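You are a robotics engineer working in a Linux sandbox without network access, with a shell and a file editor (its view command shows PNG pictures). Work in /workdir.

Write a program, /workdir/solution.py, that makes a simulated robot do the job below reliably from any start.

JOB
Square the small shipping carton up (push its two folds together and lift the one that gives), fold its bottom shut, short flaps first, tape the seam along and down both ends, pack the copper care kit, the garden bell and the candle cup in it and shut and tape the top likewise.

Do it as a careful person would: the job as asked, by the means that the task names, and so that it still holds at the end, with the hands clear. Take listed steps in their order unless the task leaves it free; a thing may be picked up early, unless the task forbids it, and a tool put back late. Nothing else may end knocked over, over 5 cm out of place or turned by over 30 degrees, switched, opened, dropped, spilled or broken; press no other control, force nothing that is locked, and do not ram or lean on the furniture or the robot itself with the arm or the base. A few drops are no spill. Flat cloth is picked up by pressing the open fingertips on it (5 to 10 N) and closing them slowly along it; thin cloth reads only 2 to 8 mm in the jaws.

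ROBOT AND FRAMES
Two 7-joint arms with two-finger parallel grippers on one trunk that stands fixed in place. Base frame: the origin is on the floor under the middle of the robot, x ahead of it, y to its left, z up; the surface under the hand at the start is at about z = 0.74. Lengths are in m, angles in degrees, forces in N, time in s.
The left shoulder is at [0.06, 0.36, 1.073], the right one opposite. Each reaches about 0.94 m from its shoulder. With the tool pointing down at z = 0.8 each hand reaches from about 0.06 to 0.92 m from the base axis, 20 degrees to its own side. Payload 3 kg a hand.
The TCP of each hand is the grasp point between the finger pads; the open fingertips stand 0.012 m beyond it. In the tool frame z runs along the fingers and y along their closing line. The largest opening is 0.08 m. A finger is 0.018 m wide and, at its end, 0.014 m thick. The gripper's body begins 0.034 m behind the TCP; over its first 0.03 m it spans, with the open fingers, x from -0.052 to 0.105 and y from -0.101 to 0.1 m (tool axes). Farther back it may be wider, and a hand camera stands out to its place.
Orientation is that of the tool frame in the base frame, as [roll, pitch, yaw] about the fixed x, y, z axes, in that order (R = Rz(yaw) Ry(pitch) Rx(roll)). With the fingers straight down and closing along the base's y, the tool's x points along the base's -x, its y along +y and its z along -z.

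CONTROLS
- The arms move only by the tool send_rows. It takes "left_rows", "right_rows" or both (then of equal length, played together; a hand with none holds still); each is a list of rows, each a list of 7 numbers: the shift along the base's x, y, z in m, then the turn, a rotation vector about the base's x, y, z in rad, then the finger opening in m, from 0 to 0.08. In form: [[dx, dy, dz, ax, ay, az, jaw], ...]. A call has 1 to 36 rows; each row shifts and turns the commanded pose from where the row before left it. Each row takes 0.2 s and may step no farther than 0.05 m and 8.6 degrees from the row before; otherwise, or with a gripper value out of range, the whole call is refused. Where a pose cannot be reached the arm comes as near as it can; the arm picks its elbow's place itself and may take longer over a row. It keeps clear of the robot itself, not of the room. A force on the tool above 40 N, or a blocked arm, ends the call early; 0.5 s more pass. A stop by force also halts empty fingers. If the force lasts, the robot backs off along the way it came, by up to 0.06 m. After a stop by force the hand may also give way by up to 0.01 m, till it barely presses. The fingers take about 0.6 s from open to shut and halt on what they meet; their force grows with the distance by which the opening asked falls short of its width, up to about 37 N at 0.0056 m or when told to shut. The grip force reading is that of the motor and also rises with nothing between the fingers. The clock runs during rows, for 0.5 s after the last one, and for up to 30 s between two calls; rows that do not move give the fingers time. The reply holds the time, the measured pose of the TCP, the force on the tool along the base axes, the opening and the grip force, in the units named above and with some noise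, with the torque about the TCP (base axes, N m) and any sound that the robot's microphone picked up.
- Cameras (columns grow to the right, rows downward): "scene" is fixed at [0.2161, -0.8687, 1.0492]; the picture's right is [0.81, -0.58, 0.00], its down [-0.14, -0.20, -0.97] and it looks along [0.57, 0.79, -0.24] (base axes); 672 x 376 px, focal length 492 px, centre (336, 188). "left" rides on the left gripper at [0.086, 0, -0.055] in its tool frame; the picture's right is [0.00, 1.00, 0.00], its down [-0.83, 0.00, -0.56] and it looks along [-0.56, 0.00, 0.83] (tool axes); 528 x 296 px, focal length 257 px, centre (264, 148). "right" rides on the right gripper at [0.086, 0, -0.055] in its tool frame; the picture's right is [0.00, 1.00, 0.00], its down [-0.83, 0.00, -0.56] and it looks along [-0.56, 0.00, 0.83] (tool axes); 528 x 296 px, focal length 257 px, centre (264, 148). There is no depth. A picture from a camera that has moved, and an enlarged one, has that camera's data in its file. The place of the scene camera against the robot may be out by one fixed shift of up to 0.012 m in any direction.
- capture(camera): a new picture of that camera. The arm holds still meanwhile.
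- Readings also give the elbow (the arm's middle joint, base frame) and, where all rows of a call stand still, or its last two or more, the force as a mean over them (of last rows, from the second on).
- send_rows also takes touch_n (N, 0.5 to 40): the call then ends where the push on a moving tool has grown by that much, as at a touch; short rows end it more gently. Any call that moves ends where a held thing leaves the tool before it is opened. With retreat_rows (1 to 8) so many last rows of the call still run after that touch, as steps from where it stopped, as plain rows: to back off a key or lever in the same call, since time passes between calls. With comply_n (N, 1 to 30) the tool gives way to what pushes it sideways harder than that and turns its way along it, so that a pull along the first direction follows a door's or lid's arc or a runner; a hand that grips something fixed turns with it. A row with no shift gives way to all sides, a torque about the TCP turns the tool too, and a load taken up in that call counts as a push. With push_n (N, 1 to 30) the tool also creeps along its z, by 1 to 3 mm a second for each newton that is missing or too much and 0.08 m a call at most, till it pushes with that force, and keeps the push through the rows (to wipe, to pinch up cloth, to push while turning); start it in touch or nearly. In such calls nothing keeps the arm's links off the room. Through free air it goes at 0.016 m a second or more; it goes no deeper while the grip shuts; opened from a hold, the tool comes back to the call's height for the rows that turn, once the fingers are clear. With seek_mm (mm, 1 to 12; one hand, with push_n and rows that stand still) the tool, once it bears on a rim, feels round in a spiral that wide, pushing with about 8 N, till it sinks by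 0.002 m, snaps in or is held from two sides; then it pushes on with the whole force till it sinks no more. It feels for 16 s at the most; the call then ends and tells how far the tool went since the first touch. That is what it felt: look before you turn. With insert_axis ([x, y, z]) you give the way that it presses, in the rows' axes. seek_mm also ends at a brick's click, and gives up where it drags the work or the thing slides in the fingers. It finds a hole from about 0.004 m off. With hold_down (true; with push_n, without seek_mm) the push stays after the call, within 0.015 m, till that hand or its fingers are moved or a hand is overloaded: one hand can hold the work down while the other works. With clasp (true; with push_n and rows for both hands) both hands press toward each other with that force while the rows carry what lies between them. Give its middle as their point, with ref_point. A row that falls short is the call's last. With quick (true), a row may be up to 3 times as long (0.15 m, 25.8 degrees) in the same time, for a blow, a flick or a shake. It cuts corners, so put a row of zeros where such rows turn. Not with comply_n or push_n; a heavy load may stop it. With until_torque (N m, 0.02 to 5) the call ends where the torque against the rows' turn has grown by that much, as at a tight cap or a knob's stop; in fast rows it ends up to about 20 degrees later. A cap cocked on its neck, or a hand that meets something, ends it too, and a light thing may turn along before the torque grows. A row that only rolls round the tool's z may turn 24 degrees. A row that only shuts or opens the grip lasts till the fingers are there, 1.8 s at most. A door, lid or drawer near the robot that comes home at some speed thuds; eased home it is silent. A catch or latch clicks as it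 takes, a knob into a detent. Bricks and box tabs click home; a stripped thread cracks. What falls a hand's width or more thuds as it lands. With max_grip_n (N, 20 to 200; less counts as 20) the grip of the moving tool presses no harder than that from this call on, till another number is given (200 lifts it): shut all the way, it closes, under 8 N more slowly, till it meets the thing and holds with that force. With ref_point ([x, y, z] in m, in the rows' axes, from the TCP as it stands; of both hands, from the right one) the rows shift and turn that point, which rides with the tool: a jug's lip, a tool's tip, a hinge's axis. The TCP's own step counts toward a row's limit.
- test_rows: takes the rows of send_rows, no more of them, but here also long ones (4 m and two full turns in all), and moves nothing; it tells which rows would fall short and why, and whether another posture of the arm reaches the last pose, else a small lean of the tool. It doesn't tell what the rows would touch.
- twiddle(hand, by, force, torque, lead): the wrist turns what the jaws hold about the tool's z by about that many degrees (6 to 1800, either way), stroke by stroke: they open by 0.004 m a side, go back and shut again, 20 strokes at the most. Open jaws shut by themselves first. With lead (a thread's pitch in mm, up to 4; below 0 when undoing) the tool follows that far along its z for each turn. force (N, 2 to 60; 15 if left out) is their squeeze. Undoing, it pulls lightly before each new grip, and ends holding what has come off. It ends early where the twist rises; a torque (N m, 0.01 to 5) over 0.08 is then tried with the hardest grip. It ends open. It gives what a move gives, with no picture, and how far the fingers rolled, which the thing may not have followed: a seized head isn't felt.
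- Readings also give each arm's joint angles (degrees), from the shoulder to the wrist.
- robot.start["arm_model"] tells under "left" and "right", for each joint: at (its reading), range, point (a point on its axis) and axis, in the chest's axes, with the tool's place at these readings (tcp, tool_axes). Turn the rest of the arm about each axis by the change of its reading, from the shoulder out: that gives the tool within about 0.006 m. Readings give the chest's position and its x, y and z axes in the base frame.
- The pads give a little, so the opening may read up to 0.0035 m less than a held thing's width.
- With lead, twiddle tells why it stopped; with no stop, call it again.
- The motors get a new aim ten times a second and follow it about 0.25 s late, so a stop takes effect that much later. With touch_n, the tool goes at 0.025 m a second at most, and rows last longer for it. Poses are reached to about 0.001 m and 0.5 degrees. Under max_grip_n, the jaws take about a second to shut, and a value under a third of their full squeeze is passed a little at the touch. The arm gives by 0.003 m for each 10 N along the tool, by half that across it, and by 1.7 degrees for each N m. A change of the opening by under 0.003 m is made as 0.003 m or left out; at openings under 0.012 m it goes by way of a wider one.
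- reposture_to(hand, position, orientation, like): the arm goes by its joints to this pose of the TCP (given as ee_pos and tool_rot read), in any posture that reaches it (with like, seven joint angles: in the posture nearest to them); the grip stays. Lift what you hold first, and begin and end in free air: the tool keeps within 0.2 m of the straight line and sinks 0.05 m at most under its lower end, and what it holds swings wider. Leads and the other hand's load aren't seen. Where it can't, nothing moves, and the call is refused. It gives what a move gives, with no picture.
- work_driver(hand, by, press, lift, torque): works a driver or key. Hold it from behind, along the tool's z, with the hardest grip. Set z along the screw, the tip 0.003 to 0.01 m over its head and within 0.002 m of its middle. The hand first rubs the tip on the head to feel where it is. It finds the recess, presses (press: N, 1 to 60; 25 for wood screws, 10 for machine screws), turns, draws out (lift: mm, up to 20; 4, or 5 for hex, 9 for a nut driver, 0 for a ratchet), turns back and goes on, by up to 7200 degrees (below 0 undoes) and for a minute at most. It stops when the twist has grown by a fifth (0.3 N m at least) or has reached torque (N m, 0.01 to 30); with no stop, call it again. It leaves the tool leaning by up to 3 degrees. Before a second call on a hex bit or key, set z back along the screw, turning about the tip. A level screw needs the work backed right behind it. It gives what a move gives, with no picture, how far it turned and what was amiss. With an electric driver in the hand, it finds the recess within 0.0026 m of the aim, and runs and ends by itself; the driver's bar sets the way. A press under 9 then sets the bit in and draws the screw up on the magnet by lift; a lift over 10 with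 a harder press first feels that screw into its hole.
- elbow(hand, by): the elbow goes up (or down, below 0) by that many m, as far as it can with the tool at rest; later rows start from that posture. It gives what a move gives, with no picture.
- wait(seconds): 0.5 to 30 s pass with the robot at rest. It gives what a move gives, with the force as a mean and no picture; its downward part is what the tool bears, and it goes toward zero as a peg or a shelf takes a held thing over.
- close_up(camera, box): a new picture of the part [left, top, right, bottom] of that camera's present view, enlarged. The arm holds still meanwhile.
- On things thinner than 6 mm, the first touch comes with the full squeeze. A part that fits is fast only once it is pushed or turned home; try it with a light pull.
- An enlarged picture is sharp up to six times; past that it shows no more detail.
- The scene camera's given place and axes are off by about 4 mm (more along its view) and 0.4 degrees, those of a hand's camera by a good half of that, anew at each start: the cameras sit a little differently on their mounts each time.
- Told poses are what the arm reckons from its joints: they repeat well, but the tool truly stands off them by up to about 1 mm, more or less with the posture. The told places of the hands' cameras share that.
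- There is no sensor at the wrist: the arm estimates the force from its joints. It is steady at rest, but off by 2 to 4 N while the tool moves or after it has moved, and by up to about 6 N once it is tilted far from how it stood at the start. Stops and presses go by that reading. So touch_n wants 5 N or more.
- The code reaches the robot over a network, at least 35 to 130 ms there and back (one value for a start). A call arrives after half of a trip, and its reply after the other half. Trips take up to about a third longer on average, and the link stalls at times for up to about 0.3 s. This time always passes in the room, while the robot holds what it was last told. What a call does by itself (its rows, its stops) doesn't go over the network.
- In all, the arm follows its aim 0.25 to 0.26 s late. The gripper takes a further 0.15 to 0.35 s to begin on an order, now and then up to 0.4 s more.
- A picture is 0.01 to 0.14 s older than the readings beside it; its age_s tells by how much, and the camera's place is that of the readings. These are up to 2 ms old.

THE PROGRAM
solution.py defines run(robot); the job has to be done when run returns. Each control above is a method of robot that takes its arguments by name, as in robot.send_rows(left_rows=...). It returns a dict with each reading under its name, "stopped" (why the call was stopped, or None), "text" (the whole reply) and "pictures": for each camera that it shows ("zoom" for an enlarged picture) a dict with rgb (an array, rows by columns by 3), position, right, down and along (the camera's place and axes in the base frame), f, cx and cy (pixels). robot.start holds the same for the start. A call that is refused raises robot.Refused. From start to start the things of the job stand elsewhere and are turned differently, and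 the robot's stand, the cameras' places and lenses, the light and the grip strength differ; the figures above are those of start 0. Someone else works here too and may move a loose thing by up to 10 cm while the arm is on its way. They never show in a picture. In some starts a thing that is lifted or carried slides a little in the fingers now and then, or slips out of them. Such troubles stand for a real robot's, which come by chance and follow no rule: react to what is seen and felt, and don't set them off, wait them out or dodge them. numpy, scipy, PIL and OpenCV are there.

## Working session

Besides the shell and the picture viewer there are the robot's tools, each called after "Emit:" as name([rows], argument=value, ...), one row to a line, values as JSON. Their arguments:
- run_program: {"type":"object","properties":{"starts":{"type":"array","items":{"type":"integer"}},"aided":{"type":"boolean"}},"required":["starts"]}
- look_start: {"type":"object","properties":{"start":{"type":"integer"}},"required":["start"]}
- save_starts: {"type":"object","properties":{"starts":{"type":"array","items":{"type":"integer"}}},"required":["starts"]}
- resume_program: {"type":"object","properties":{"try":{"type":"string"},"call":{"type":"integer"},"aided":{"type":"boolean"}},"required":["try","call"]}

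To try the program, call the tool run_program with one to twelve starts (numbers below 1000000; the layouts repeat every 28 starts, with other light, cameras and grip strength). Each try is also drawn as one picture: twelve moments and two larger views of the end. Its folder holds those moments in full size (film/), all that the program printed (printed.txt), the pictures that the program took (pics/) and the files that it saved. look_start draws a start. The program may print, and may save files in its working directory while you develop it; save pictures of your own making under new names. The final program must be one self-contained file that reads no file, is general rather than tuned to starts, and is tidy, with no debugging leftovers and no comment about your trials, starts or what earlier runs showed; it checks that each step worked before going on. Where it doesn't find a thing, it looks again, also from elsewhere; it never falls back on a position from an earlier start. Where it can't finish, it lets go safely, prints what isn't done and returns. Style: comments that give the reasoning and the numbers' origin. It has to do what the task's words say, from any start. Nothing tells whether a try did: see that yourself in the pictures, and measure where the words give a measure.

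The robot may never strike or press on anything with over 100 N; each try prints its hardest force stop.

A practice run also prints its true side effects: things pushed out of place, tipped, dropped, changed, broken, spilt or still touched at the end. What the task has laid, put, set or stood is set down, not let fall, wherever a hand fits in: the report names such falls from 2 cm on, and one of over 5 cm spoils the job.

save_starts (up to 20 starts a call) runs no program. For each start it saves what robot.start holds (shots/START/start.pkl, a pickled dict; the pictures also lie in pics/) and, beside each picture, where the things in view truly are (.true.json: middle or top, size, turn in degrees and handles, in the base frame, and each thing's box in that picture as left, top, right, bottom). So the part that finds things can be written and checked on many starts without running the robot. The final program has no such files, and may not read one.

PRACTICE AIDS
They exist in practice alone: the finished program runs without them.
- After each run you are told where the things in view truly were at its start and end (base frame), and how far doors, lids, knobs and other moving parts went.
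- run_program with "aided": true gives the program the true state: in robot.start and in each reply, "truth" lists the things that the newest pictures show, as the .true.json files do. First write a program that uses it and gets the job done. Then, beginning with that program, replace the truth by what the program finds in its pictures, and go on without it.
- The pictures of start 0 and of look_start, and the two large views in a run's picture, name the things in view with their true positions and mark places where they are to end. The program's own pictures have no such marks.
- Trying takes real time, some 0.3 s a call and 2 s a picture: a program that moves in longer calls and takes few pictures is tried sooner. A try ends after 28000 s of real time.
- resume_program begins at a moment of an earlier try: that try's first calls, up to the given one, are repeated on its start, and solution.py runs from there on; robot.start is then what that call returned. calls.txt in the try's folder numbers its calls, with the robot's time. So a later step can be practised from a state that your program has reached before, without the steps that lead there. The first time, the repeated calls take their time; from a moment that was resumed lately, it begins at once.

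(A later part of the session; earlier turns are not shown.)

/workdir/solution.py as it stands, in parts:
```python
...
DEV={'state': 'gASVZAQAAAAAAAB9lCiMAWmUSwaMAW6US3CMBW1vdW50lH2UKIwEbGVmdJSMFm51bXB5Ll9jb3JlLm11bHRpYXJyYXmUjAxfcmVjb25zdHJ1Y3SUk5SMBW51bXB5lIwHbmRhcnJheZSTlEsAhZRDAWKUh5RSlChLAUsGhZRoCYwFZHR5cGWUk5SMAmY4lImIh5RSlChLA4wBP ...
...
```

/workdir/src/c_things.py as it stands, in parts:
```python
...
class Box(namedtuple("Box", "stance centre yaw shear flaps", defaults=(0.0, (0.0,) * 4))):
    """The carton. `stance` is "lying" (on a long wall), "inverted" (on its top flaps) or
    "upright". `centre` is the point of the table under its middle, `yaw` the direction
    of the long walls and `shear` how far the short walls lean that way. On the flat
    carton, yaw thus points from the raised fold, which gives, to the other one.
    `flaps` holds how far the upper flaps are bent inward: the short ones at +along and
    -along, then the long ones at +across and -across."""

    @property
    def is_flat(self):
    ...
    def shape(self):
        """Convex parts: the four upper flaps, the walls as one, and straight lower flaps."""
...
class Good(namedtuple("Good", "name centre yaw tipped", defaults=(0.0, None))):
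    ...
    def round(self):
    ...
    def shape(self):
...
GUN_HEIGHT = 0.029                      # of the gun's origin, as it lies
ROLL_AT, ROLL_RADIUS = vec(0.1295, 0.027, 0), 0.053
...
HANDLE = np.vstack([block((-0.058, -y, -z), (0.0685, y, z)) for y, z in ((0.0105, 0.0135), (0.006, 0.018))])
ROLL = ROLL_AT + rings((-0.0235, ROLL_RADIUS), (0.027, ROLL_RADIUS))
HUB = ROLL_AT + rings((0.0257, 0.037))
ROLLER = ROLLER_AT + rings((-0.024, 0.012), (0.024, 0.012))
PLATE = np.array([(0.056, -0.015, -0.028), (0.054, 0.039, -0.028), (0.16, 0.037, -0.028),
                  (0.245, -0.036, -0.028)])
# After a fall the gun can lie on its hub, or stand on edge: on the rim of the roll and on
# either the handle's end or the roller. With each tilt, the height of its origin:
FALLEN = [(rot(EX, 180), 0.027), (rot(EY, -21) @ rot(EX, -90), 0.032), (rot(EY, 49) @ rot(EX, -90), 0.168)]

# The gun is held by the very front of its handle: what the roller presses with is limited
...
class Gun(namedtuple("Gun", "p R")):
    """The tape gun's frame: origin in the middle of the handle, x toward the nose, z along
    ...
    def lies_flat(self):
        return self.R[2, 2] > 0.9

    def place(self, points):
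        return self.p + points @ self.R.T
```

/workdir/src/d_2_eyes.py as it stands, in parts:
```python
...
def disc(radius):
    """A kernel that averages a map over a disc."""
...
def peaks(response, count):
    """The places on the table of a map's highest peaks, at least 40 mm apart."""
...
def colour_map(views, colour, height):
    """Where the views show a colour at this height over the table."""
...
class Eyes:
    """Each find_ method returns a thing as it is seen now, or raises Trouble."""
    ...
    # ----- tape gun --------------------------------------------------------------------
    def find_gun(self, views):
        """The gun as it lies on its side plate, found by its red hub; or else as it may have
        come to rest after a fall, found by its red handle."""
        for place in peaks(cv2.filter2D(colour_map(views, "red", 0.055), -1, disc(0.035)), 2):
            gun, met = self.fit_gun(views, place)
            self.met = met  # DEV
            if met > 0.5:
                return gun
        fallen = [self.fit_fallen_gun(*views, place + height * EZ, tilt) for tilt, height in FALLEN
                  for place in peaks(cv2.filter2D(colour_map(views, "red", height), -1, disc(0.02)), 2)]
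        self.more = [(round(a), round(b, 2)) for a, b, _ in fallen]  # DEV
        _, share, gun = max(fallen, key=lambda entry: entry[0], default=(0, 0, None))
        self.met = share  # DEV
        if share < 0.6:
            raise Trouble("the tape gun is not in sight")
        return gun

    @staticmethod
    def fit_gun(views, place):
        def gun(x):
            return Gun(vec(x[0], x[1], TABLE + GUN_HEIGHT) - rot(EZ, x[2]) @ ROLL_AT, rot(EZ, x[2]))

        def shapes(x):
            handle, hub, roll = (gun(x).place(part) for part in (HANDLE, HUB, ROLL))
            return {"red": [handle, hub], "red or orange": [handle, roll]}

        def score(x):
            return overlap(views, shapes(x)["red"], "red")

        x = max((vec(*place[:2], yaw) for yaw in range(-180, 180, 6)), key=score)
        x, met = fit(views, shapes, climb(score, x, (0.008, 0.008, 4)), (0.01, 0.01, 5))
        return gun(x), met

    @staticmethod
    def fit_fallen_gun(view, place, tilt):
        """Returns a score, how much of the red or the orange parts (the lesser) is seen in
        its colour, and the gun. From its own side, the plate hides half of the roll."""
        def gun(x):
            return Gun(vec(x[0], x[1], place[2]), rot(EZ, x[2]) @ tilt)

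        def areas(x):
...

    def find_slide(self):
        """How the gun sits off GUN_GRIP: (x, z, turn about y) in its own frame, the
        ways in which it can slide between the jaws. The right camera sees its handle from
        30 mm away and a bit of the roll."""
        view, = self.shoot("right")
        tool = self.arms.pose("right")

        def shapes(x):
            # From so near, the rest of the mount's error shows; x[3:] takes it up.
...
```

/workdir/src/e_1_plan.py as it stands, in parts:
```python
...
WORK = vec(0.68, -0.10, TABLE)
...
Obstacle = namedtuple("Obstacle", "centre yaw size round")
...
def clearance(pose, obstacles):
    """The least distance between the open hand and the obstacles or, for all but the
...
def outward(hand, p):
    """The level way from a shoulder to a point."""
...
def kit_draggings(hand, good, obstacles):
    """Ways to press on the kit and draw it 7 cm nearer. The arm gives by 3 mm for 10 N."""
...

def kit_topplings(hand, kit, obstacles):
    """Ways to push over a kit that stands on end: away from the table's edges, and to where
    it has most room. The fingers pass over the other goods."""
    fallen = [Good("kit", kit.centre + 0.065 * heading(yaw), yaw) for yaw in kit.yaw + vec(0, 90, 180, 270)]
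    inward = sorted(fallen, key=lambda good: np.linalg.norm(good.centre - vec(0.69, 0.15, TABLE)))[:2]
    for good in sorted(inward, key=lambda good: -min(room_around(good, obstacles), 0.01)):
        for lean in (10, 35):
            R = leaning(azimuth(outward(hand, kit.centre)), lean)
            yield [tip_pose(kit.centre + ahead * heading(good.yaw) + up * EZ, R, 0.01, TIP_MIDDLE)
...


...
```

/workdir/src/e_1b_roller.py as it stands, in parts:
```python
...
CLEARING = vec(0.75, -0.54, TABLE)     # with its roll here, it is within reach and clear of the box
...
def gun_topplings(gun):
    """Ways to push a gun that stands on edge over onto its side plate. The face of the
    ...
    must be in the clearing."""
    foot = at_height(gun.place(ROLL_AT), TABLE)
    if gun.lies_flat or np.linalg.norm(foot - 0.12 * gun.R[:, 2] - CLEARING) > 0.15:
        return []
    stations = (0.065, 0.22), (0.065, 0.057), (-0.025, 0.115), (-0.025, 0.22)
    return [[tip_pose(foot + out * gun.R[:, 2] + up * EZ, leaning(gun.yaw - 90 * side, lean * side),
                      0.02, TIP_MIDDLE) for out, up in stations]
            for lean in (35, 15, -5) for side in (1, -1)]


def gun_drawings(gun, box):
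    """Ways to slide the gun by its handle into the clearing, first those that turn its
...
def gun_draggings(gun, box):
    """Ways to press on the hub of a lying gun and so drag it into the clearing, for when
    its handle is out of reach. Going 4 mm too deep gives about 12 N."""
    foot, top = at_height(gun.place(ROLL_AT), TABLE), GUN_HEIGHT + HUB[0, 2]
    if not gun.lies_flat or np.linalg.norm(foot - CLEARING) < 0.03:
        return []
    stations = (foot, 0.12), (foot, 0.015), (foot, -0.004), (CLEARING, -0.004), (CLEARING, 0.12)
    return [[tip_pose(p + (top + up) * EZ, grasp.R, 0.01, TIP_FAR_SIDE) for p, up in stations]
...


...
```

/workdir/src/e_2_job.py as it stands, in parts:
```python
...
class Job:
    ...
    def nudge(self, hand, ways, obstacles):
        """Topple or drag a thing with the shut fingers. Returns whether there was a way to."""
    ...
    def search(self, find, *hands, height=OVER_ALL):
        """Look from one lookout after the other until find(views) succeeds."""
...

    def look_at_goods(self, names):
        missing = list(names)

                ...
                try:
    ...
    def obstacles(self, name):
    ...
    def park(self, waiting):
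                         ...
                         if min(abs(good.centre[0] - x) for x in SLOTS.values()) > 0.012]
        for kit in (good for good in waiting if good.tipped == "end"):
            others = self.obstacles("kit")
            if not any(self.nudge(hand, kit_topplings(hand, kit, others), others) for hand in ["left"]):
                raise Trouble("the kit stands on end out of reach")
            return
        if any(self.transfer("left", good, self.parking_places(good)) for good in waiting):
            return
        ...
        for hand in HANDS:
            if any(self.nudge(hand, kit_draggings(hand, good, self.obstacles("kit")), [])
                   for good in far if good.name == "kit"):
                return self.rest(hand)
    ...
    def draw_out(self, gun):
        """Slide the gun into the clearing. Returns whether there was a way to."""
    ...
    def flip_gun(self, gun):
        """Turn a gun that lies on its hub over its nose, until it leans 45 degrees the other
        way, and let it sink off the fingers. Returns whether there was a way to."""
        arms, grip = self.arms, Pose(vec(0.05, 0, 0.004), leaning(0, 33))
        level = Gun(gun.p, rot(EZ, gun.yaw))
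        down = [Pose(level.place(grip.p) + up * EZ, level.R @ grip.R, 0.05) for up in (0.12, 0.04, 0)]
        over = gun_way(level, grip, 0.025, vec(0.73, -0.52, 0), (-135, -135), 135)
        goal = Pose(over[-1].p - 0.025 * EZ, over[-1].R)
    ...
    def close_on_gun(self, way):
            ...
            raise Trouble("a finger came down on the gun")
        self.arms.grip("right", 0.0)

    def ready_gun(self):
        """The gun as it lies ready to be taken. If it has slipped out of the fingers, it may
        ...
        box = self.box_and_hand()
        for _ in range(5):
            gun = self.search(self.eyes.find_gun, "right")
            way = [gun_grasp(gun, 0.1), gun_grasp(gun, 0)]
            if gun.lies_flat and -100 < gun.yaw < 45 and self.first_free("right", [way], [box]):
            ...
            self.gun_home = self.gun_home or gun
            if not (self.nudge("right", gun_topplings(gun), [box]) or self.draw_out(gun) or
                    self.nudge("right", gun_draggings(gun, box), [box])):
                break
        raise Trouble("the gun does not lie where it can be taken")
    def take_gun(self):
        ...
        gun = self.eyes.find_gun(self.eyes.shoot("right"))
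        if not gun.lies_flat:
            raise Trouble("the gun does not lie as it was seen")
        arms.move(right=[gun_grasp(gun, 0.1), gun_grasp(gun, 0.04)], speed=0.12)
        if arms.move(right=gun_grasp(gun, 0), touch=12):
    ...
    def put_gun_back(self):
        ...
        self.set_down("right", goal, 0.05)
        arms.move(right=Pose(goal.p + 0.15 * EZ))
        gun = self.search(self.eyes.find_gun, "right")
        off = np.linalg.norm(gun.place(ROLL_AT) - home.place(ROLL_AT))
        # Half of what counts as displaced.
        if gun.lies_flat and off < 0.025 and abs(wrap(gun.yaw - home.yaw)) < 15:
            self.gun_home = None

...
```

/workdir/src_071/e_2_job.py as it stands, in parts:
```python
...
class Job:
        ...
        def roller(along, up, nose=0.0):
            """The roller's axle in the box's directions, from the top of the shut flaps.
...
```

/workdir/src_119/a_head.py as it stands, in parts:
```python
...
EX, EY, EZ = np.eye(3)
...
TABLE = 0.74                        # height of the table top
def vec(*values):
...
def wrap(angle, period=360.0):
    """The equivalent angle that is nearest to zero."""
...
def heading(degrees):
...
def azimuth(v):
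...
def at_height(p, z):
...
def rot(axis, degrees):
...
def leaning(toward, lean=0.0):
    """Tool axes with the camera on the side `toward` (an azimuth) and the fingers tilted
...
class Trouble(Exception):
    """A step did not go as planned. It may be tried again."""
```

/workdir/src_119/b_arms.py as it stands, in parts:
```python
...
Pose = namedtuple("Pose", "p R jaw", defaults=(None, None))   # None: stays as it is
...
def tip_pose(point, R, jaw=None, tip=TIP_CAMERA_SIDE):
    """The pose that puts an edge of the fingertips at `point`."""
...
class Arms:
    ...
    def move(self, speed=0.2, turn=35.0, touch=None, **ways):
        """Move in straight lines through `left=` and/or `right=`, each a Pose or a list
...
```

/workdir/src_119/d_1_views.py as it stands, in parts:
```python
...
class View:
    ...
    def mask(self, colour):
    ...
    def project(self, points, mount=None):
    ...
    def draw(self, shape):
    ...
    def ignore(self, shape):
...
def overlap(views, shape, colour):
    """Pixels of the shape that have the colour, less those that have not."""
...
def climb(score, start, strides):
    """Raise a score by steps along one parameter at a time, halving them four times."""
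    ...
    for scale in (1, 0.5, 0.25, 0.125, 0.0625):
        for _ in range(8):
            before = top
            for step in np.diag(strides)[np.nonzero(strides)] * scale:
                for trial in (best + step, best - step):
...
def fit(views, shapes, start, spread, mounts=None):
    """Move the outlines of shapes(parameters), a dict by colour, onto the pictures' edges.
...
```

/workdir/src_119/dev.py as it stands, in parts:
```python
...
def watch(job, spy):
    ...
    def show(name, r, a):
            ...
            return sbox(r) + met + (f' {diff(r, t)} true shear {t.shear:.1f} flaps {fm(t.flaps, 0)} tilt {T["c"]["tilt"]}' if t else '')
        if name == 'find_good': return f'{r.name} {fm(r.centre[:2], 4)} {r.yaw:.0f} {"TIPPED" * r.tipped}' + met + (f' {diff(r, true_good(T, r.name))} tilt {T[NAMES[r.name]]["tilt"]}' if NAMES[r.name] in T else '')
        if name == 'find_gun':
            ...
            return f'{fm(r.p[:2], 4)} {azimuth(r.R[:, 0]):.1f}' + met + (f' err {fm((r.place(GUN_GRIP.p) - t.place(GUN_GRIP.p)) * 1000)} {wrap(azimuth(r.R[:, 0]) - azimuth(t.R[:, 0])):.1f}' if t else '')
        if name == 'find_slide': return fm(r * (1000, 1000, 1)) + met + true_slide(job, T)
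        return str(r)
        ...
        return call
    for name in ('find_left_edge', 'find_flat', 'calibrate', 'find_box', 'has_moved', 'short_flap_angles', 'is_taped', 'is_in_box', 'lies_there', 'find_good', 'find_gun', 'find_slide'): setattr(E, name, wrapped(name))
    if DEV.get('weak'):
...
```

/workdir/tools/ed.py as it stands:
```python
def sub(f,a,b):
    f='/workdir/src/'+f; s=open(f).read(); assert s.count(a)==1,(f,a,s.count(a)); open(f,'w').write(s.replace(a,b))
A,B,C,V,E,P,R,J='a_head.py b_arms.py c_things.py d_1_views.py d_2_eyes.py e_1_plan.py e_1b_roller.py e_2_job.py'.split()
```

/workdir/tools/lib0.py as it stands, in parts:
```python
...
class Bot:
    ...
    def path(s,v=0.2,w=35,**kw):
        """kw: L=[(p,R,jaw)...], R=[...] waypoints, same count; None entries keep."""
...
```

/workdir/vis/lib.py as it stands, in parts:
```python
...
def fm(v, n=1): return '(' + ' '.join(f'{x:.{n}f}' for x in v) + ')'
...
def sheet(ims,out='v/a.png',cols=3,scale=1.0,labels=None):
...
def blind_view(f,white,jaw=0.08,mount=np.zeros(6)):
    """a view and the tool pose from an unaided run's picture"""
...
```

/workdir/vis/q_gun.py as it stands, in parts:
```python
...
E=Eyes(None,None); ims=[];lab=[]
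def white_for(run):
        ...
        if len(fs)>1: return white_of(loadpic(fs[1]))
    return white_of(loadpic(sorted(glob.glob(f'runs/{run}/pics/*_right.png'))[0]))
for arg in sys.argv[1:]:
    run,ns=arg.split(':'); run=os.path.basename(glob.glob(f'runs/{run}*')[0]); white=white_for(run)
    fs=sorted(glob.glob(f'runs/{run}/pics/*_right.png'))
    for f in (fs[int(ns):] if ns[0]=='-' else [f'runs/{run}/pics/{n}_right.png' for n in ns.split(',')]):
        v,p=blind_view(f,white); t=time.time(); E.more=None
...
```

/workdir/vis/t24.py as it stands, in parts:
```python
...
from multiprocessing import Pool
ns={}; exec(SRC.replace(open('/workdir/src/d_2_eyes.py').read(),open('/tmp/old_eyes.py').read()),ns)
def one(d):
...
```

```bash
cd /workdir && python3 tools/build.py >/dev/null; cat vis/lib.py | head -40; python3 vis/q_gun.py 120_start194:610,612,614,616 125:164,166,168,171 118_start179:-4 113:-4
```

```text
import sys,glob,json,os,pickle,time
sys.path.insert(0,'/workdir/tools'); os.chdir('/workdir')
import ds
from PIL import Image
SRC=''.join(open(f).read() for f in sorted(glob.glob('/workdir/src/[a-y]_*.py')))
exec(SRC)
np.set_printoptions(precision=4,suppress=True,linewidth=200)
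_d=open('/workdir/src/dev.py').read()
exec(_d[_d.index("NAMES = "):_d.index("class TruthEyes")])
def fm(v, n=1): return '(' + ' '.join(f'{x:.{n}f}' for x in v) + ')'
def tdict(*truths):
    return {t['name'].replace('small shipping carton','c').strip():t for T in truths for t in (T or [])}
def loadpic(f):
    m=json.load(open(f[:-4]+'.json')); m['rgb']=np.array(Image.open(f).convert('RGB')); return m
def proj(m,P):
    d=np.atleast_2d(P)-np.array(m['position']); z=d@np.array(m['along'])
    return np.stack([m['cx']+m['f']*(d@np.array(m['right']))/z, m['cy']+m['f']*(d@np.array(m['down']))/z],1)
def sheet(ims,out='v/a.png',cols=3,scale=1.0,labels=None):
    ims=[cv2.resize(i,None,fx=scale,fy=scale,interpolation=cv2.INTER_AREA if scale<1 else cv2.INTER_CUBIC) if scale!=1 else i.copy() for i in ims]
    h=max(i.shape[0] for i in ims); w=max(i.shape[1] for i in ims); R=(len(ims)+cols-1)//cols
    M=np.zeros((h*R,w*cols,3),np.uint8)
    for k,i in enumerate(ims):
        if i.ndim==2: i=np.dstack([i]*3)
        i=np.ascontiguousarray(i)
        if labels: cv2.putText(i,str(labels[k]),(3,12),0,0.4,(255,255,0),1)
        M[(k//cols)*h:(k//cols)*h+i.shape[0],(k%cols)*w:(k%cols)*w+i.shape[1]]=i
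    Image.fromarray(M).save(out)
def white_of(m):
    rgb=m['rgb']+4.0; xs,ys=np.meshgrid(np.arange(0.6,0.87,0.01),np.arange(-0.6,0.26,0.01)); p=proj(m,np.column_stack([xs.ravel(),ys.ravel(),np.full(xs.size,0.74)])).astype(int)
    p=p[(p[:,0]>=0)&(p[:,0]<528)&(p[:,1]>=0)&(p[:,1]<210)]; c=rgb[p[:,1],p[:,0]]; c=c[np.log(c[:,0]/c[:,2])<0.5]
    return np.median(c/c[:,1:2],0)*np.median(c[:,1])
class Run:
    def __init__(s,run,white=None):
        s.S={x['n']:x for x in ds.shots(run)}; s.mount={h:np.zeros(6) for h in HANDS}
        s.white=white or {h:white_of(ds.load(next(x for x in s.S.values() if x['cam']==h))) for h in HANDS if any(x['cam']==h for x in s.S.values())}
    def view(s,n):
        x=s.S[n]; h=x['cam']; return View(h,ds.load(x),Pose(*x['poses'][h]),s.white[h],s.mount[h])
    def views(s,*ns): return [s.view(n) for n in ns]
    def T(s,*ns): return tdict(*[s.S[n]['truth'] for n in ns])
def overlay(v,shapes,k=2,crop=None,wire=False):
120_start194 610 (0.885 -0.257 0.767) -83 (0.00 0.00 -1.00) [(1071, np.float32(0.66)), (1071, np.float32(0.66)), (74, np.float32(0.0)), (73, np.float32(0.0)), (-832, np.float32(0.0)), (-818, np.float32(0.0))] 0.5
120_start194 612 (0.886 -0.258 0.767) -84 (0.00 0.00 -1.00) [(1576, np.float32(0.72)), (1576, np.float32(0.72)), (-58, np.float32(0.0)), (-190, np.float32(0.44)), (-1168, np.float32(0.0)), (-260, np.float32(0.39))] 0.4
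120_start194 614 (0.886 -0.257 0.767) -84 (0.00 0.00 -1.00) [(1091, np.float32(0.62)), (1088, np.float32(0.63)), (-325, np.float32(0.17)), (-242, np.float32(0.39)), (-779, np.float32(0.0)), (-766, np.float32(0.0))] 0.4
120_start194 616 the tape gun is not in sight [(429, np.float32(0.0)), (429, np.float32(0.0)), (399, np.float32(0.0)), (399, np.float32(0.0)), (-621, np.float32(0.0)), (-262, np.float32(0.41))]
125_start160 164 (0.741 -0.508 0.908) 96 (-0.75 -0.66 0.00) [(663, np.float32(0.52)), (635, np.float32(0.51)), (1791, np.float32(0.64)), (1791, np.float32(0.64)), (3123, np.float32(0.73)), (3123, np.float32(0.73))] 0.5
125_start160 166 (0.742 -0.508 0.908) 96 (-0.75 -0.66 0.00) [(-137, np.float32(0.05)), (424, np.float32(0.42)), (425, np.float32(0.25)), (1208, np.float32(0.52)), (3869, np.float32(0.75)), (3887, np.float32(0.76))] 0.4
125_start160 168 (0.741 -0.508 0.908) 96 (-0.75 -0.66 0.00) [(912, np.float32(0.58)), (904, np.float32(0.59)), (2459, np.float32(0.74)), (2454, np.float32(0.73)), (4297, np.float32(0.76)), (4297, np.float32(0.76))] 0.5
125_start160 171 (0.741 -0.508 0.908) 95 (-0.75 -0.66 0.00) [(867, np.float32(0.0)), (867, np.float32(0.0)), (1138, np.float32(0.0)), (1138, np.float32(0.0)), (2182, np.float32(0.61)), (2184, np.float32(0.61))] 0.5
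118_start179 388 the tape gun is not in sight [(137, np.float32(0.0)), (80, np.float32(0.0)), (-73, np.float32(0.0)), (-79, np.float32(0.0)), (-392, np.float32(0.39)), (0, np.float32(0.0))]
118_start179 390 (0.946 -0.152 0.772) -160 (0.36 -0.93 0.00) [(130, np.float32(0.0)), (1220, np.float32(0.59)), (135, np.float32(0.0)), (1407, np.float32(0.67)), (770, np.float32(0.47)), (455, np.float32(0.35))] 0.4
118_start179 392 the tape gun is not in sight [(205, np.float32(0.51)), (0, np.float32(0.0)), (323, np.float32(0.51)), (23, np.float32(0.0)), (-52, np.float32(0.26)), (-421, np.float32(0.43))]
118_start179 394 the tape gun is not in sight [(313, np.float32(0.0)), (251, np.float32(0.0)), (182, np.float32(0.0)), (182, np.float32(0.0)), (-532, np.float32(0.24))]
113_start153 410 the tape gun is not in sight [(289, np.float32(0.0)), (289, np.float32(0.0)), (224, np.float32(0.0)), (560, np.float32(0.53)), (-360, np.float32(0.25)), (-922, np.float32(0.26))]
113_start153 412 the tape gun is not in sight [(295, np.float32(0.0)), (295, np.float32(0.0)), (203, np.float32(0.0)), (584, np.float32(0.54)), (-326, np.float32(0.31)), (-802, np.float32(0.26))]
113_start153 414 the tape gun is not in sight [(166, np.float32(0.5)), (166, np.float32(0.5)), (63, np.float32(0.48)), (348, np.float32(0.44)), (-1323, np.float32(0.01)), (-1550, np.float32(0.26))]
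113_start153 416 (0.858 -0.200 0.772) -156 (0.36 -0.93 0.00) [(-739, np.float32(0.0)), (-360, np.float32(0.32)), (1166, np.float32(0.7)), (1166, np.float32(0.7)), (-49, np.float32(0.46)), (-694, np.float32(0.24))] 0.4
```

View /workdir/v/a.png

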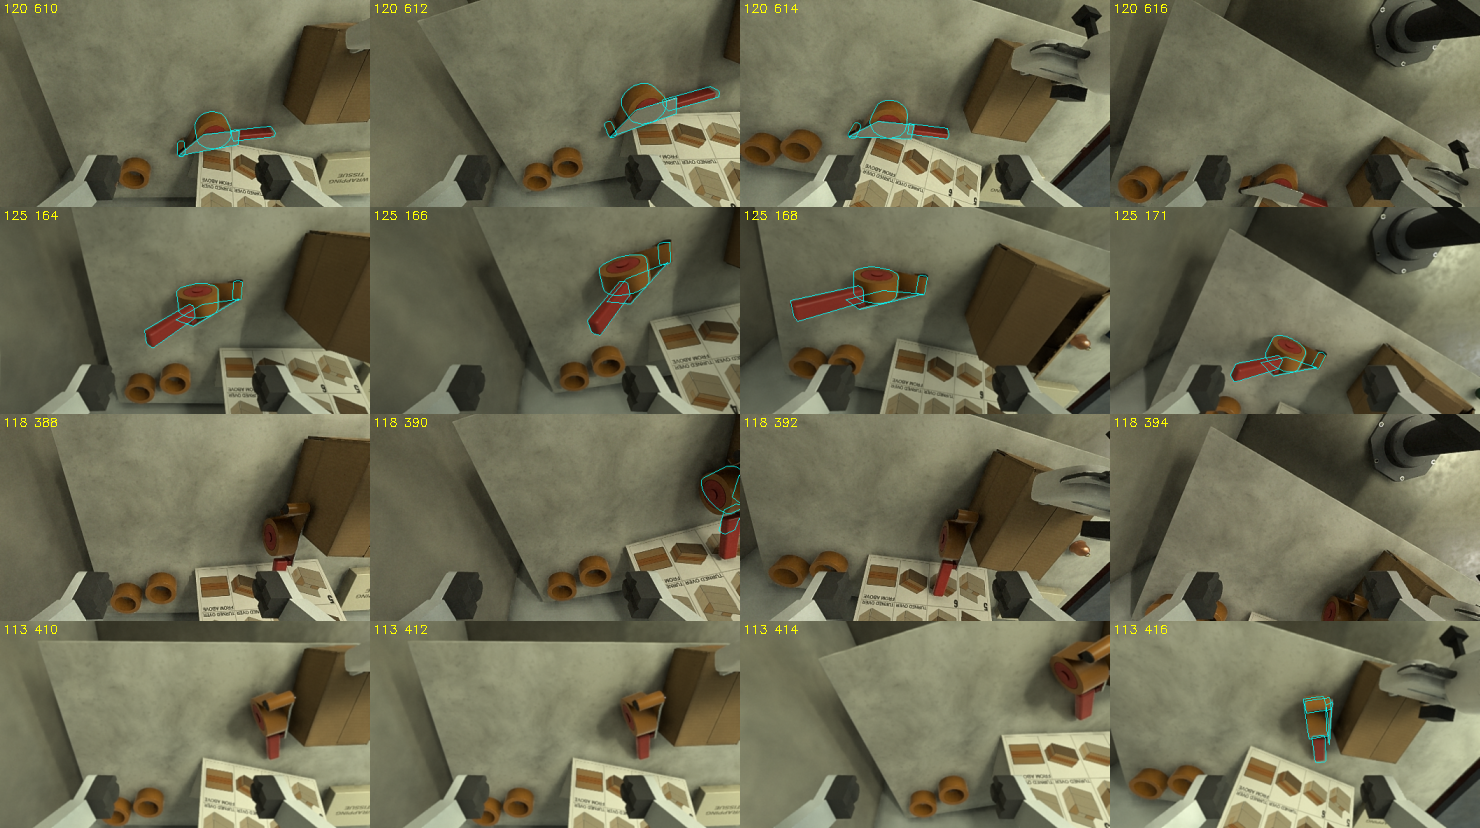

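```bash
cd /workdir && python3 - <<'EOF'
exec(open('tools/ed.py').read())
sub(C,'''# After a fall the gun can lie on its hub, or stand on edge: on the rim of the roll and on
# either the handle's end or the roller. With each tilt, the height of its origin:
FALLEN = [(rot(EX, 180), 0.027), (rot(EY, -21) @ rot(EX, -90), 0.032), (rot(EY, 49) @ rot(EX, -90), 0.168)]
''','''# After a fall the gun can lie on its hub, or stand on edge: on the rim of the roll and on
# either the handle's end or the roller. As (roll, pitch, height of the roll's middle):
FALLEN = (180, 0, 0.027), (-90, -21, ROLL_RADIUS), (-90, 49, ROLL_RADIUS)
''')
sub(C,'''        return self.R[2, 2] > 0.9

''','''        return self.R[2, 2] > 0.9

    @property
    def on_edge(self):
        return abs(self.R[2, 2]) < 0.9

    @property
    def foot(self):
        """The point of the table under the roll."""
        return at_height(self.place(ROLL_AT), TABLE)

''')
s=open('src/d_2_eyes.py').read()
a=s.index('    def find_gun(self, views):'); b=s.index('    def find_slide(self):')
s=s[:a]+'''    def find_gun(self, views):
        """The gun as it lies on its side plate, found by its red hub."""
        def gun(x):
            return Gun(vec(x[0], x[1], TABLE + GUN_HEIGHT) - rot(EZ, x[2]) @ ROLL_AT, rot(EZ, x[2]))

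        def shapes(x):
            handle, hub, roll = (gun(x).place(part) for part in (HANDLE, HUB, ROLL))
            return {"red": [handle, hub], "red or orange": [handle, roll]}

        def score(x):
            return overlap(views, shapes(x)["red"], "red")

        for place in peaks(cv2.filter2D(colour_map(views, "red", 0.055), -1, disc(0.035)), 2):
            x = max((vec(*place[:2], yaw) for yaw in range(-180, 180, 6)), key=score)
            x, met = fit(views, shapes, climb(score, x, (0.008, 0.008, 4)), (0.01, 0.01, 5))
            self.met = met  # DEV
            if met > 0.5:
                return gun(x)
        raise Trouble("the tape gun is not in sight")

    @staticmethod
    def find_fallen_gun(views, box):
        """The gun as it may have come to rest otherwise, found by its red handle. It takes
        views from several sides to tell a raised handle from one that lies farther off."""
        def gun(x):
            R = rot(EZ, x[3]) @ rot(EY, x[4]) @ rot(EX, x[5])
            return Gun(x[:3] - R @ ROLL_AT, R)

        def pixels(x):
            """Of the red and of the brown parts: how many have that colour, and how many
            there are. From its own side, the plate hides half of the roll."""
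            posed, counts = gun(x), np.zeros((2, 2))
            for view in views:
                side = np.sign((view.position - posed.p) @ posed.R[:, 2])
                red, roll, plate = (view.draw([posed.place(part) for part in parts]) for parts in
                                    ([HANDLE, HUB * (1, 1, side)], [ROLL, ROLLER], [PLATE] * int(side < 0)))
                for row, colour, area in zip(counts, ("red", "brown"), (red, roll * (1 - red))):
                    area *= view.free * (1 - plate)
                    row += (area * view.mask(colour)).sum(), area.sum()
            return counts

        def score(x):
            return (pixels(x) @ (2, -1)).sum()

        for view in views:
            view.ignore(box.shape())
        fits = []
        for roll, pitch, height in FALLEN:
            reach = rot(EY, pitch) @ rot(EX, roll) @ ROLL_AT       # from the handle to the roll
            handle = height - reach[2]
            places = peaks(cv2.filter2D(colour_map(views, "red", handle), -1, disc(0.02)), 2)
            x = max((np.r_[place + handle * EZ + rot(EZ, yaw) @ reach, yaw, pitch, roll]
                     for place in places for yaw in range(-180, 180, 15)), key=score)
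            fits.append(climb(score, x, (0.016, 0.016, 0, 8, 8, 0)))
        best = max(fits, key=score)
        coloured, total = pixels(best).T
        Eyes.more = [(round(score(x)), fm(x, 2)) for x in fits], coloured / total  # DEV
        if (coloured < 0.6 * total + 50).any():
            raise Trouble("the tape gun is not in sight")
        return gun(best)

'''+s[b:]
open('src/d_2_eyes.py','w').write(s)
EOF
grep -n "def peaks" -A16 src/d_2_eyes.py; grep -n "def colour_map" -A14 src/d_2_eyes.py; sed -n '/def blind_view/,$p' vis/lib.py
cat > vis/q_gun2.py <<'EOF'
exec(open('vis/lib.py').read())
_q=open('vis/q_gun.py').read(); exec(_q[_q.index('E=Eyes'):_q.index('for arg')])
for arg in sys.argv[1:]:
    run,ns=arg.split(':'); run=os.path.basename(glob.glob(f'runs/{run}*')[0]); white=white_for(run)
    fs=sorted(glob.glob(f'runs/{run}/pics/*_right.png'))
    fs=(fs[int(ns):] if ns[0]=='-' else [f'runs/{run}/pics/{n}_right.png' for n in ns.split(',')])
    vs=[blind_view(f,white)[0] for f in fs]; t=time.time()
    box=Box('inverted',WORK,0.0,0.0,(95.,95.,80.,80.))
    try:
        g=E.find_fallen_gun(vs,box); print(run,fm(g.p,3),round(g.yaw),fm(g.R[2],2),Eyes.more,round(time.time()-t,1))
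    except Trouble as e: print(run,e,Eyes.more); g=None
    for v in vs:
        im=v.picture['rgb'].copy()
        for part in (HANDLE,ROLL,ROLLER,PLATE) if g else (): cv2.polylines(im,[cv2.convexHull(v.project(g.place(part)).astype(np.int32))],True,(0,255,255),1)
        ims.append(im); lab.append(run[:3])
sheet(ims,cols=4,labels=lab,scale=0.7)
EOF
python3 vis/q_gun2.py 120_start194:610,612,614,616 125:164,166,168,171 118_start179:-4 113:-4
```

```text
20:def peaks(response, count):
21-    """The places on the table of a map's highest peaks, at least 40 mm apart."""
22-    response, places = response.copy(), []
23-    for _ in range(count):
24-        row, column = np.unravel_index(np.argmax(response), response.shape)
25-        if response[row, column] < 0.15:
26-            break
27-        places.append(vec(MAP_X[row], MAP_Y[column], TABLE))
28-        cv2.circle(response, (int(column), int(row)), int(0.04 / CELL), 0, -1)
29-    return places
30-
31-
32-def colour_map(views, colour, height):
33-    """Where the views show a colour at this height over the table."""
34-    def total(image_of):
35-        return sum(view.from_above(image_of(view), MAP_X, MAP_Y, TABLE + height) for view in views)
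36-    return total(lambda view: view.free * view.mask(colour)) / np.maximum(total(lambda view: view.free), 1)
32:def colour_map(views, colour, height):
33-    """Where the views show a colour at this height over the table."""
34-    def total(image_of):
35-        return sum(view.from_above(image_of(view), MAP_X, MAP_Y, TABLE + height) for view in views)
36-    return total(lambda view: view.free * view.mask(colour)) / np.maximum(total(lambda view: view.free), 1)
37-
38-
39-def moved(thing, x):
40-    return thing._replace(centre=vec(x[0], x[1], TABLE), yaw=x[2])
41-
42-
43-def scaled(thing, x):
44-    """The shape of a thing at (x, y, yaw, scale). A camera that sits a few millimetres
45-    off along its view shows things 1 or 2 % too large or too small."""
46-    thing = moved(thing, x)
def blind_view(f,white,jaw=0.08,mount=np.zeros(6)):
    """a view and the tool pose from an unaided run's picture"""
    m=loadpic(f); A=np.array([m[k] for k in ('right','down','along')]); C=np.array([EY,np.cross(CAMERA_ALONG,EY),CAMERA_ALONG]); R=A.T@C
    pose=Pose(np.array(m['position'])-R@CAMERA_AT,R,jaw); return View(f[f.rindex('_')+1:-4],m,pose,white,mount),pose
120_start194 (0.893 -0.257 0.757) -87 (0.08 0.00 -1.00) ([(8023, '(0.87 -0.39 0.77 -87.00 -4.50 180.00)'), (547, '(0.80 -0.38 0.79 -120.00 -17.00 -90.00)'), (-2279, '(0.80 -0.38 0.79 -99.00 23.00 -90.00)')], array([0.8665, 0.9395])) 1.2
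125_start160 (0.741 -0.508 0.908) 96 (-0.75 -0.66 0.00) ([(6538, '(0.79 -0.41 0.77 87.00 49.00 180.00)'), (6725, '(0.73 -0.43 0.79 145.00 -23.00 -90.00)'), (18027, '(0.73 -0.44 0.79 96.00 49.00 -90.00)')], array([0.9199, 0.9735])) 1.1
118_start179 (0.951 -0.196 0.832) -176 (-0.10 -1.00 0.00) ([(3877, '(0.86 -0.12 0.77 -202.00 25.50 180.00)'), (9991, '(0.82 -0.21 0.79 -174.50 4.00 -90.00)'), (10013, '(0.83 -0.21 0.79 184.50 5.50 -90.00)')], array([0.8744, 0.9756])) 1.4
113_start153 (0.855 -0.203 0.767) -156 (0.39 -0.92 0.00) ([(1594, '(0.74 -0.17 0.77 -179.00 -3.50 180.00)'), (10444, '(0.74 -0.26 0.79 -156.00 -23.00 -90.00)'), (2116, '(0.75 -0.22 0.79 66.50 51.50 -90.00)')], array([0.7386, 0.9609])) 1.0
```

View /workdir/v/a.png

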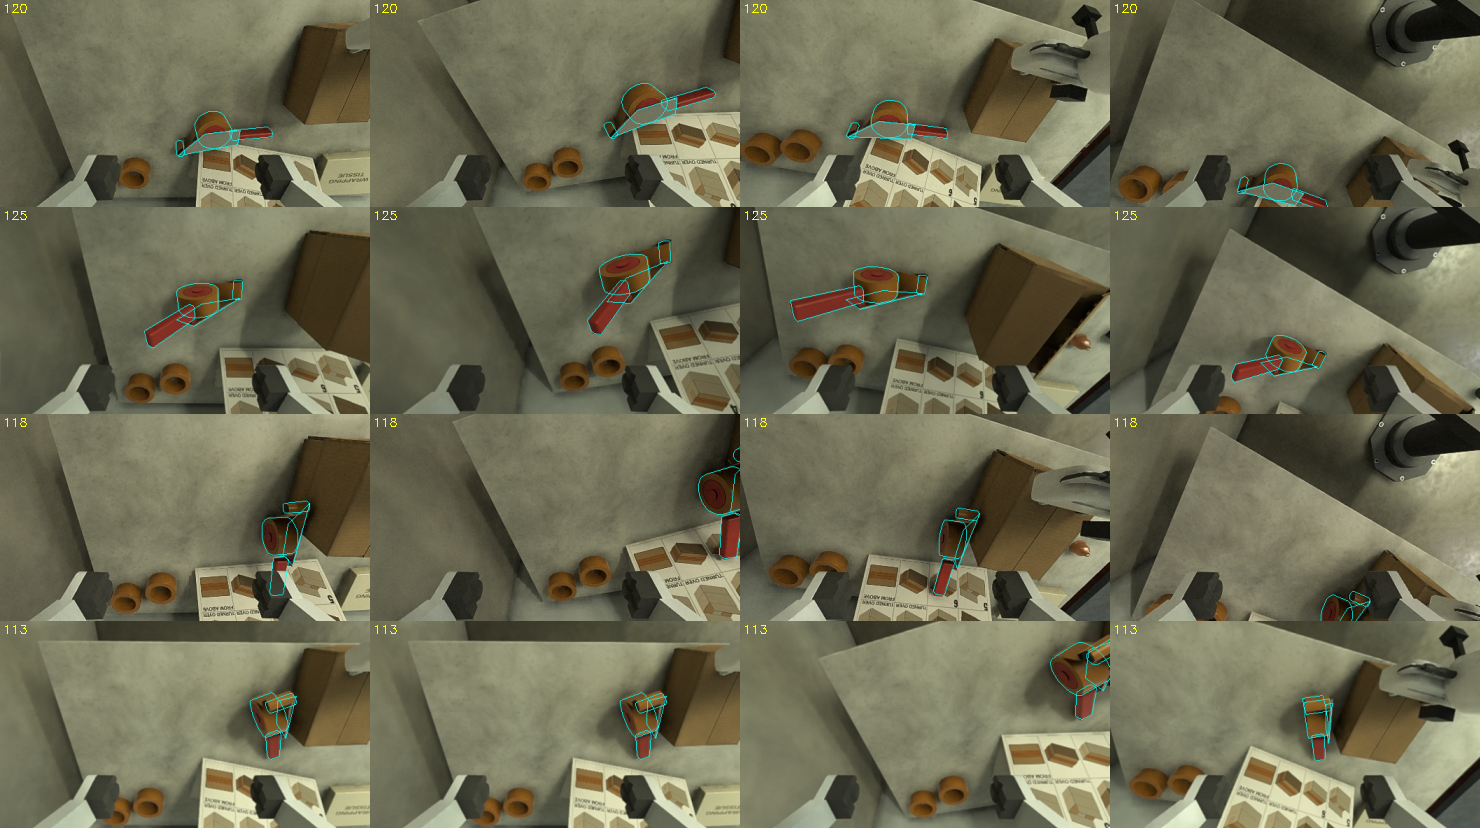

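```bash
cd /workdir && python3 - <<'EOF'
exec(open('tools/ed.py').read())
sub(E,'''            places = peaks(cv2.filter2D(colour_map(views, "red", handle), -1, disc(0.02)), 2)
            x = max((np.r_[place + handle * EZ + rot(EZ, yaw) @ reach, yaw, pitch, roll]
                     for place in places for yaw in range(-180, 180, 15)), key=score)
            fits.append(climb(score, x, (0.016, 0.016, 0, 8, 8, 0)))
        best = max(fits, key=score)
        coloured, total = pixels(best).T
        Eyes.more = [(round(score(x)), fm(x, 2)) for x in fits], coloured / total  # DEV
        if (coloured < 0.6 * total + 50).any():
            raise Trouble("the tape gun is not in sight")
        return gun(best)
''','''            for place in peaks(cv2.filter2D(colour_map(views, "red", handle), -1, disc(0.02)), 2):
                x = max((np.r_[place + handle * EZ + rot(EZ, yaw) @ reach, yaw, pitch, roll]
                         for yaw in range(-180, 180, 15)), key=score)
                fits.append(climb(score, x, (0.016, 0.016, 0, 8, 8, 0)))
        best = max(fits, key=score, default=None)
        Eyes.more = [(round(score(x)), fm(x, 2)) for x in fits], fits and pixels(best)  # DEV
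        if best is None or any(coloured < 0.6 * total + 50 for coloured, total in pixels(best)):
            raise Trouble("the tape gun is not in sight")
        return gun(best)
''')
sub(J,'''    def look_at_goods(self, names):''','''    def look_at_gun(self):
        seen = []

        def find(views):
            seen.extend(views)
            return self.eyes.find_gun(views)

        try:
            return self.search(find, "right")
        except Trouble:
            return self.eyes.find_fallen_gun(seen, self.box)

    def look_at_goods(self, names):''')
sub(J,'''        arms.move(right=Pose(goal.p + 0.15 * EZ))
        gun = self.search(self.eyes.find_gun, "right")
        off = np.linalg.norm(gun.place(ROLL_AT) - home.place(ROLL_AT))
        # Half of what counts as displaced.
        if gun.lies_flat and off < 0.025 and abs(wrap(gun.yaw - home.yaw)) < 15:
''','''        arms.move(right=Pose(goal.p + 0.15 * EZ))
        gun = self.look_at_gun()
        # Half of what counts as displaced.
        if gun.lies_flat and np.linalg.norm(gun.foot - home.foot) < 0.025 and abs(wrap(gun.yaw - home.yaw)) < 15:
''')
sub(J,'''        if not gun.lies_flat:
            raise Trouble("the gun does not lie as it was seen")
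''','')
sub(J,'''        for _ in range(5):
            gun = self.search(self.eyes.find_gun, "right")
''','''        for _ in range(8):
            gun = self.look_at_gun()
''')
sub(J,'''            if not (self.nudge("right", gun_topplings(gun), [box]) or self.draw_out(gun) or
                    self.nudge("right", gun_draggings(gun, box), [box])):
''','''            if not (self.nudge("right", gun_topplings(gun), [box]) or self.flip_gun(gun) or
                    self.draw_out(gun) or self.nudge("right", gun_draggings(gun, box), [box])):
''')
sub(J,'''        arms, grip = self.arms, Pose(vec(0.05, 0, 0.004), leaning(0, 33))
        level = Gun(gun.p, rot(EZ, gun.yaw))
        down = [Pose(level.place(grip.p) + up * EZ, level.R @ grip.R, 0.05) for up in (0.12, 0.04, 0)]
''','''        if gun.lies_flat or gun.on_edge:
            return False
        # The side plate, now on top, begins 12 mm ahead of the grip.
        arms, grip = self.arms, Pose(vec(0.043, 0, 0.004), leaning(0, 33))
        level = Gun(gun.p, rot(EZ, gun.yaw))
        p, R = level.place(grip.p), level.R @ grip.R
        down = [Pose(p - back * R[:, 2], R, 0.05) for back in (0.12, 0.05, 0)]
''')
sub(J,'''        self.arms.grip("right", 0.0)

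    def ready_gun''','''        if self.arms.grip("right", 0.0) < 0.015:
            raise Trouble("the fingers missed the gun's handle")

    def ready_gun''')
sub(R,'''    foot = at_height(gun.place(ROLL_AT), TABLE)
    if gun.lies_flat or np.linalg.norm(foot - 0.12 * gun.R[:, 2] - CLEARING) > 0.15:
        return []
    stations = (0.065, 0.22), (0.065, 0.057), (-0.025, 0.115), (-0.025, 0.22)
    return [[tip_pose(foot + out * gun.R[:, 2] + up * EZ, leaning(gun.yaw - 90 * side, lean * side),
''','''    if not gun.on_edge or np.linalg.norm(gun.foot - 0.12 * gun.R[:, 2] - CLEARING) > 0.15:
        return []
    stations = (0.065, 0.22), (0.065, 0.057), (-0.025, 0.115), (-0.025, 0.22)
    return [[tip_pose(gun.foot + out * gun.R[:, 2] + up * EZ, leaning(gun.yaw - 90 * side, lean * side),
''')
sub(R,'''    foot = at_height(gun.place(ROLL_AT), TABLE)
    size = 0.18, 0.12, 0.06 if gun.lies_flat else 0.16      # of the roll and roller together
    head = Obstacle(foot + 0.03 * heading(gun.yaw), gun.yaw, size, False)
''','''    foot, top = gun.foot, gun.place(np.vstack([ROLL, ROLLER]))[:, 2].max() - TABLE
    head = Obstacle(foot + 0.03 * heading(gun.yaw), gun.yaw, (0.18, 0.12, top + 0.005), False)
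''')
sub(R,'''    """Ways to press on the hub of a lying gun and so drag it into the clearing, for when
    its handle is out of reach. Going 4 mm too deep gives about 12 N."""
    foot, top = at_height(gun.place(ROLL_AT), TABLE), GUN_HEIGHT + HUB[0, 2]
    if not gun.lies_flat or np.linalg.norm(foot - CLEARING) < 0.03:
        return []
''','''    """Ways to press on the gun over the middle of its roll and so drag it into the clearing,
    for when its handle is out of reach. Going 4 mm too deep gives about 12 N."""
    foot, top = gun.foot, 2 * ROLL_RADIUS if gun.on_edge else GUN_HEIGHT + HUB[0, 2]
    if np.linalg.norm(foot - CLEARING) < 0.03:
        return []
''')
# kit on end
sub(J,'''        for kit in (good for good in waiting if good.tipped == "end"):
            others = self.obstacles("kit")
            if not any(self.nudge(hand, kit_topplings(hand, kit, others), others) for hand in ["left"]):
                raise Trouble("the kit stands on end out of reach")
            return
''','''        others = self.obstacles("kit")
        if any(self.nudge("left", kit_topplings(good, others), others)
               for good in waiting if good.tipped == "end"):
            return
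''')
sub(J,'''self.nudge(hand, kit_draggings(hand, good, self.obstacles("kit")), [])
                   for good in far if good.name == "kit"):''','''self.nudge(hand, kit_draggings(hand, good, others), []) for good in far if good.name == "kit"):''')
sub(P,'def kit_topplings(hand, kit, obstacles):','def kit_topplings(kit, obstacles):')
sub(P,'R = leaning(azimuth(outward(hand, kit.centre)), lean)','R = leaning(azimuth(outward("left", kit.centre)), lean)')
s=open('src/dev.py').read()
s=s.replace('{"TIPPED" * r.tipped}','{r.tipped or ""}').replace("'find_gun', 'find_slide'): setattr","'find_gun', 'find_fallen_gun', 'find_slide'): setattr").replace("        if name == 'find_slide':","        if name == 'find_fallen_gun': return f'{fm(r.p, 3)} yaw {r.yaw:.0f} pitch {-np.degrees(np.arcsin(r.R[2, 0])):.0f} z {fm(r.R[:, 2], 2)} foot {fm(r.foot, 3)}'\n        if name == 'find_slide':")
open('src/dev.py','w').write(s)
EOF
cat > vis/q_way.py <<'EOF'
exec(open('vis/lib.py').read())
box=Obstacle(WORK,0.0,(0.26,0.18,0.4),False)
for x in ((0.87,-0.39,0.767,-87,-4.5,180),(0.73,-0.44,0.793,96,49,-90),(0.83,-0.21,0.793,184.5,5.5,-90),(0.74,-0.26,0.793,-156,-23,-90)):
    R=rot(EZ,x[3])@rot(EY,x[4])@rot(EX,x[5]); g=Gun(vec(*x[:3])-R@ROLL_AT,R)
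    print(x,[ (len(w),sum(min(clearance(p,[box]) for p in way)>0.003 for way in w)) for w in (gun_topplings(g),gun_drawings(g,box),gun_draggings(g,box))])
EOF
python3 vis/q_way.py; grep -n "" runs/120_start194/calls.txt | sed -n '372,380p' | cut -c1-150; cat runs/120_start194/printed.txt | head; grep -c . runs/118_start179/calls.txt; head -5 runs/118_start179/printed.txt
```

```text
(0.87, -0.39, 0.767, -87, -4.5, 180) [(0, 0), (0, 0), (15, np.int64(15))]
(0.73, -0.44, 0.793, 96, 49, -90) [(0, 0), (36, np.int64(36)), (65, np.int64(65))]
(0.83, -0.21, 0.793, 184.5, 5.5, -90) [(0, 0), (0, 0), (0, 0)]
(0.74, -0.26, 0.793, -156, -23, -90) [(0, 0), (0, 0), (9, np.int64(9))]
372:372 652.3 s send_rows
373:373 654.1 s send_rows
374:374 656.1 s send_rows
375:375 658.8 s send_rows
376:376 661.6 s send_rows
377:377 666.8 s send_rows
378:378 666.9 s capture
379:379 667.0 s capture
380:380 667.2 s capture
Trying to tape the top: stopped in row 18 (right hand): the held thing left the tool; the commanded pose is now the measured one
Trying to tape the top: the tape gun is not in sight
Trying to tape the top: the tape gun is not in sight
Trying to tape the top: the tape gun is not in sight
Trying to tape the top: the tape gun is not in sight
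Trying to tape the top: the tape gun is not in sight
Trying to tape the top: the tape gun is not in sight
Trying to tape the top: the tape gun is not in sight
Not done: tape the top, put the tape gun back.
357
Trying to tape the bottom: stopped in row 9 (right hand): the held thing left the tool; the commanded pose is now the measured one
Trying to tape the bottom: the tape gun is not in sight
Trying to tape the bottom: the tape gun is not in sight
Trying to tape the bottom: the tape gun is not in sight
Trying to tape the bottom: the tape gun is not in sight
```

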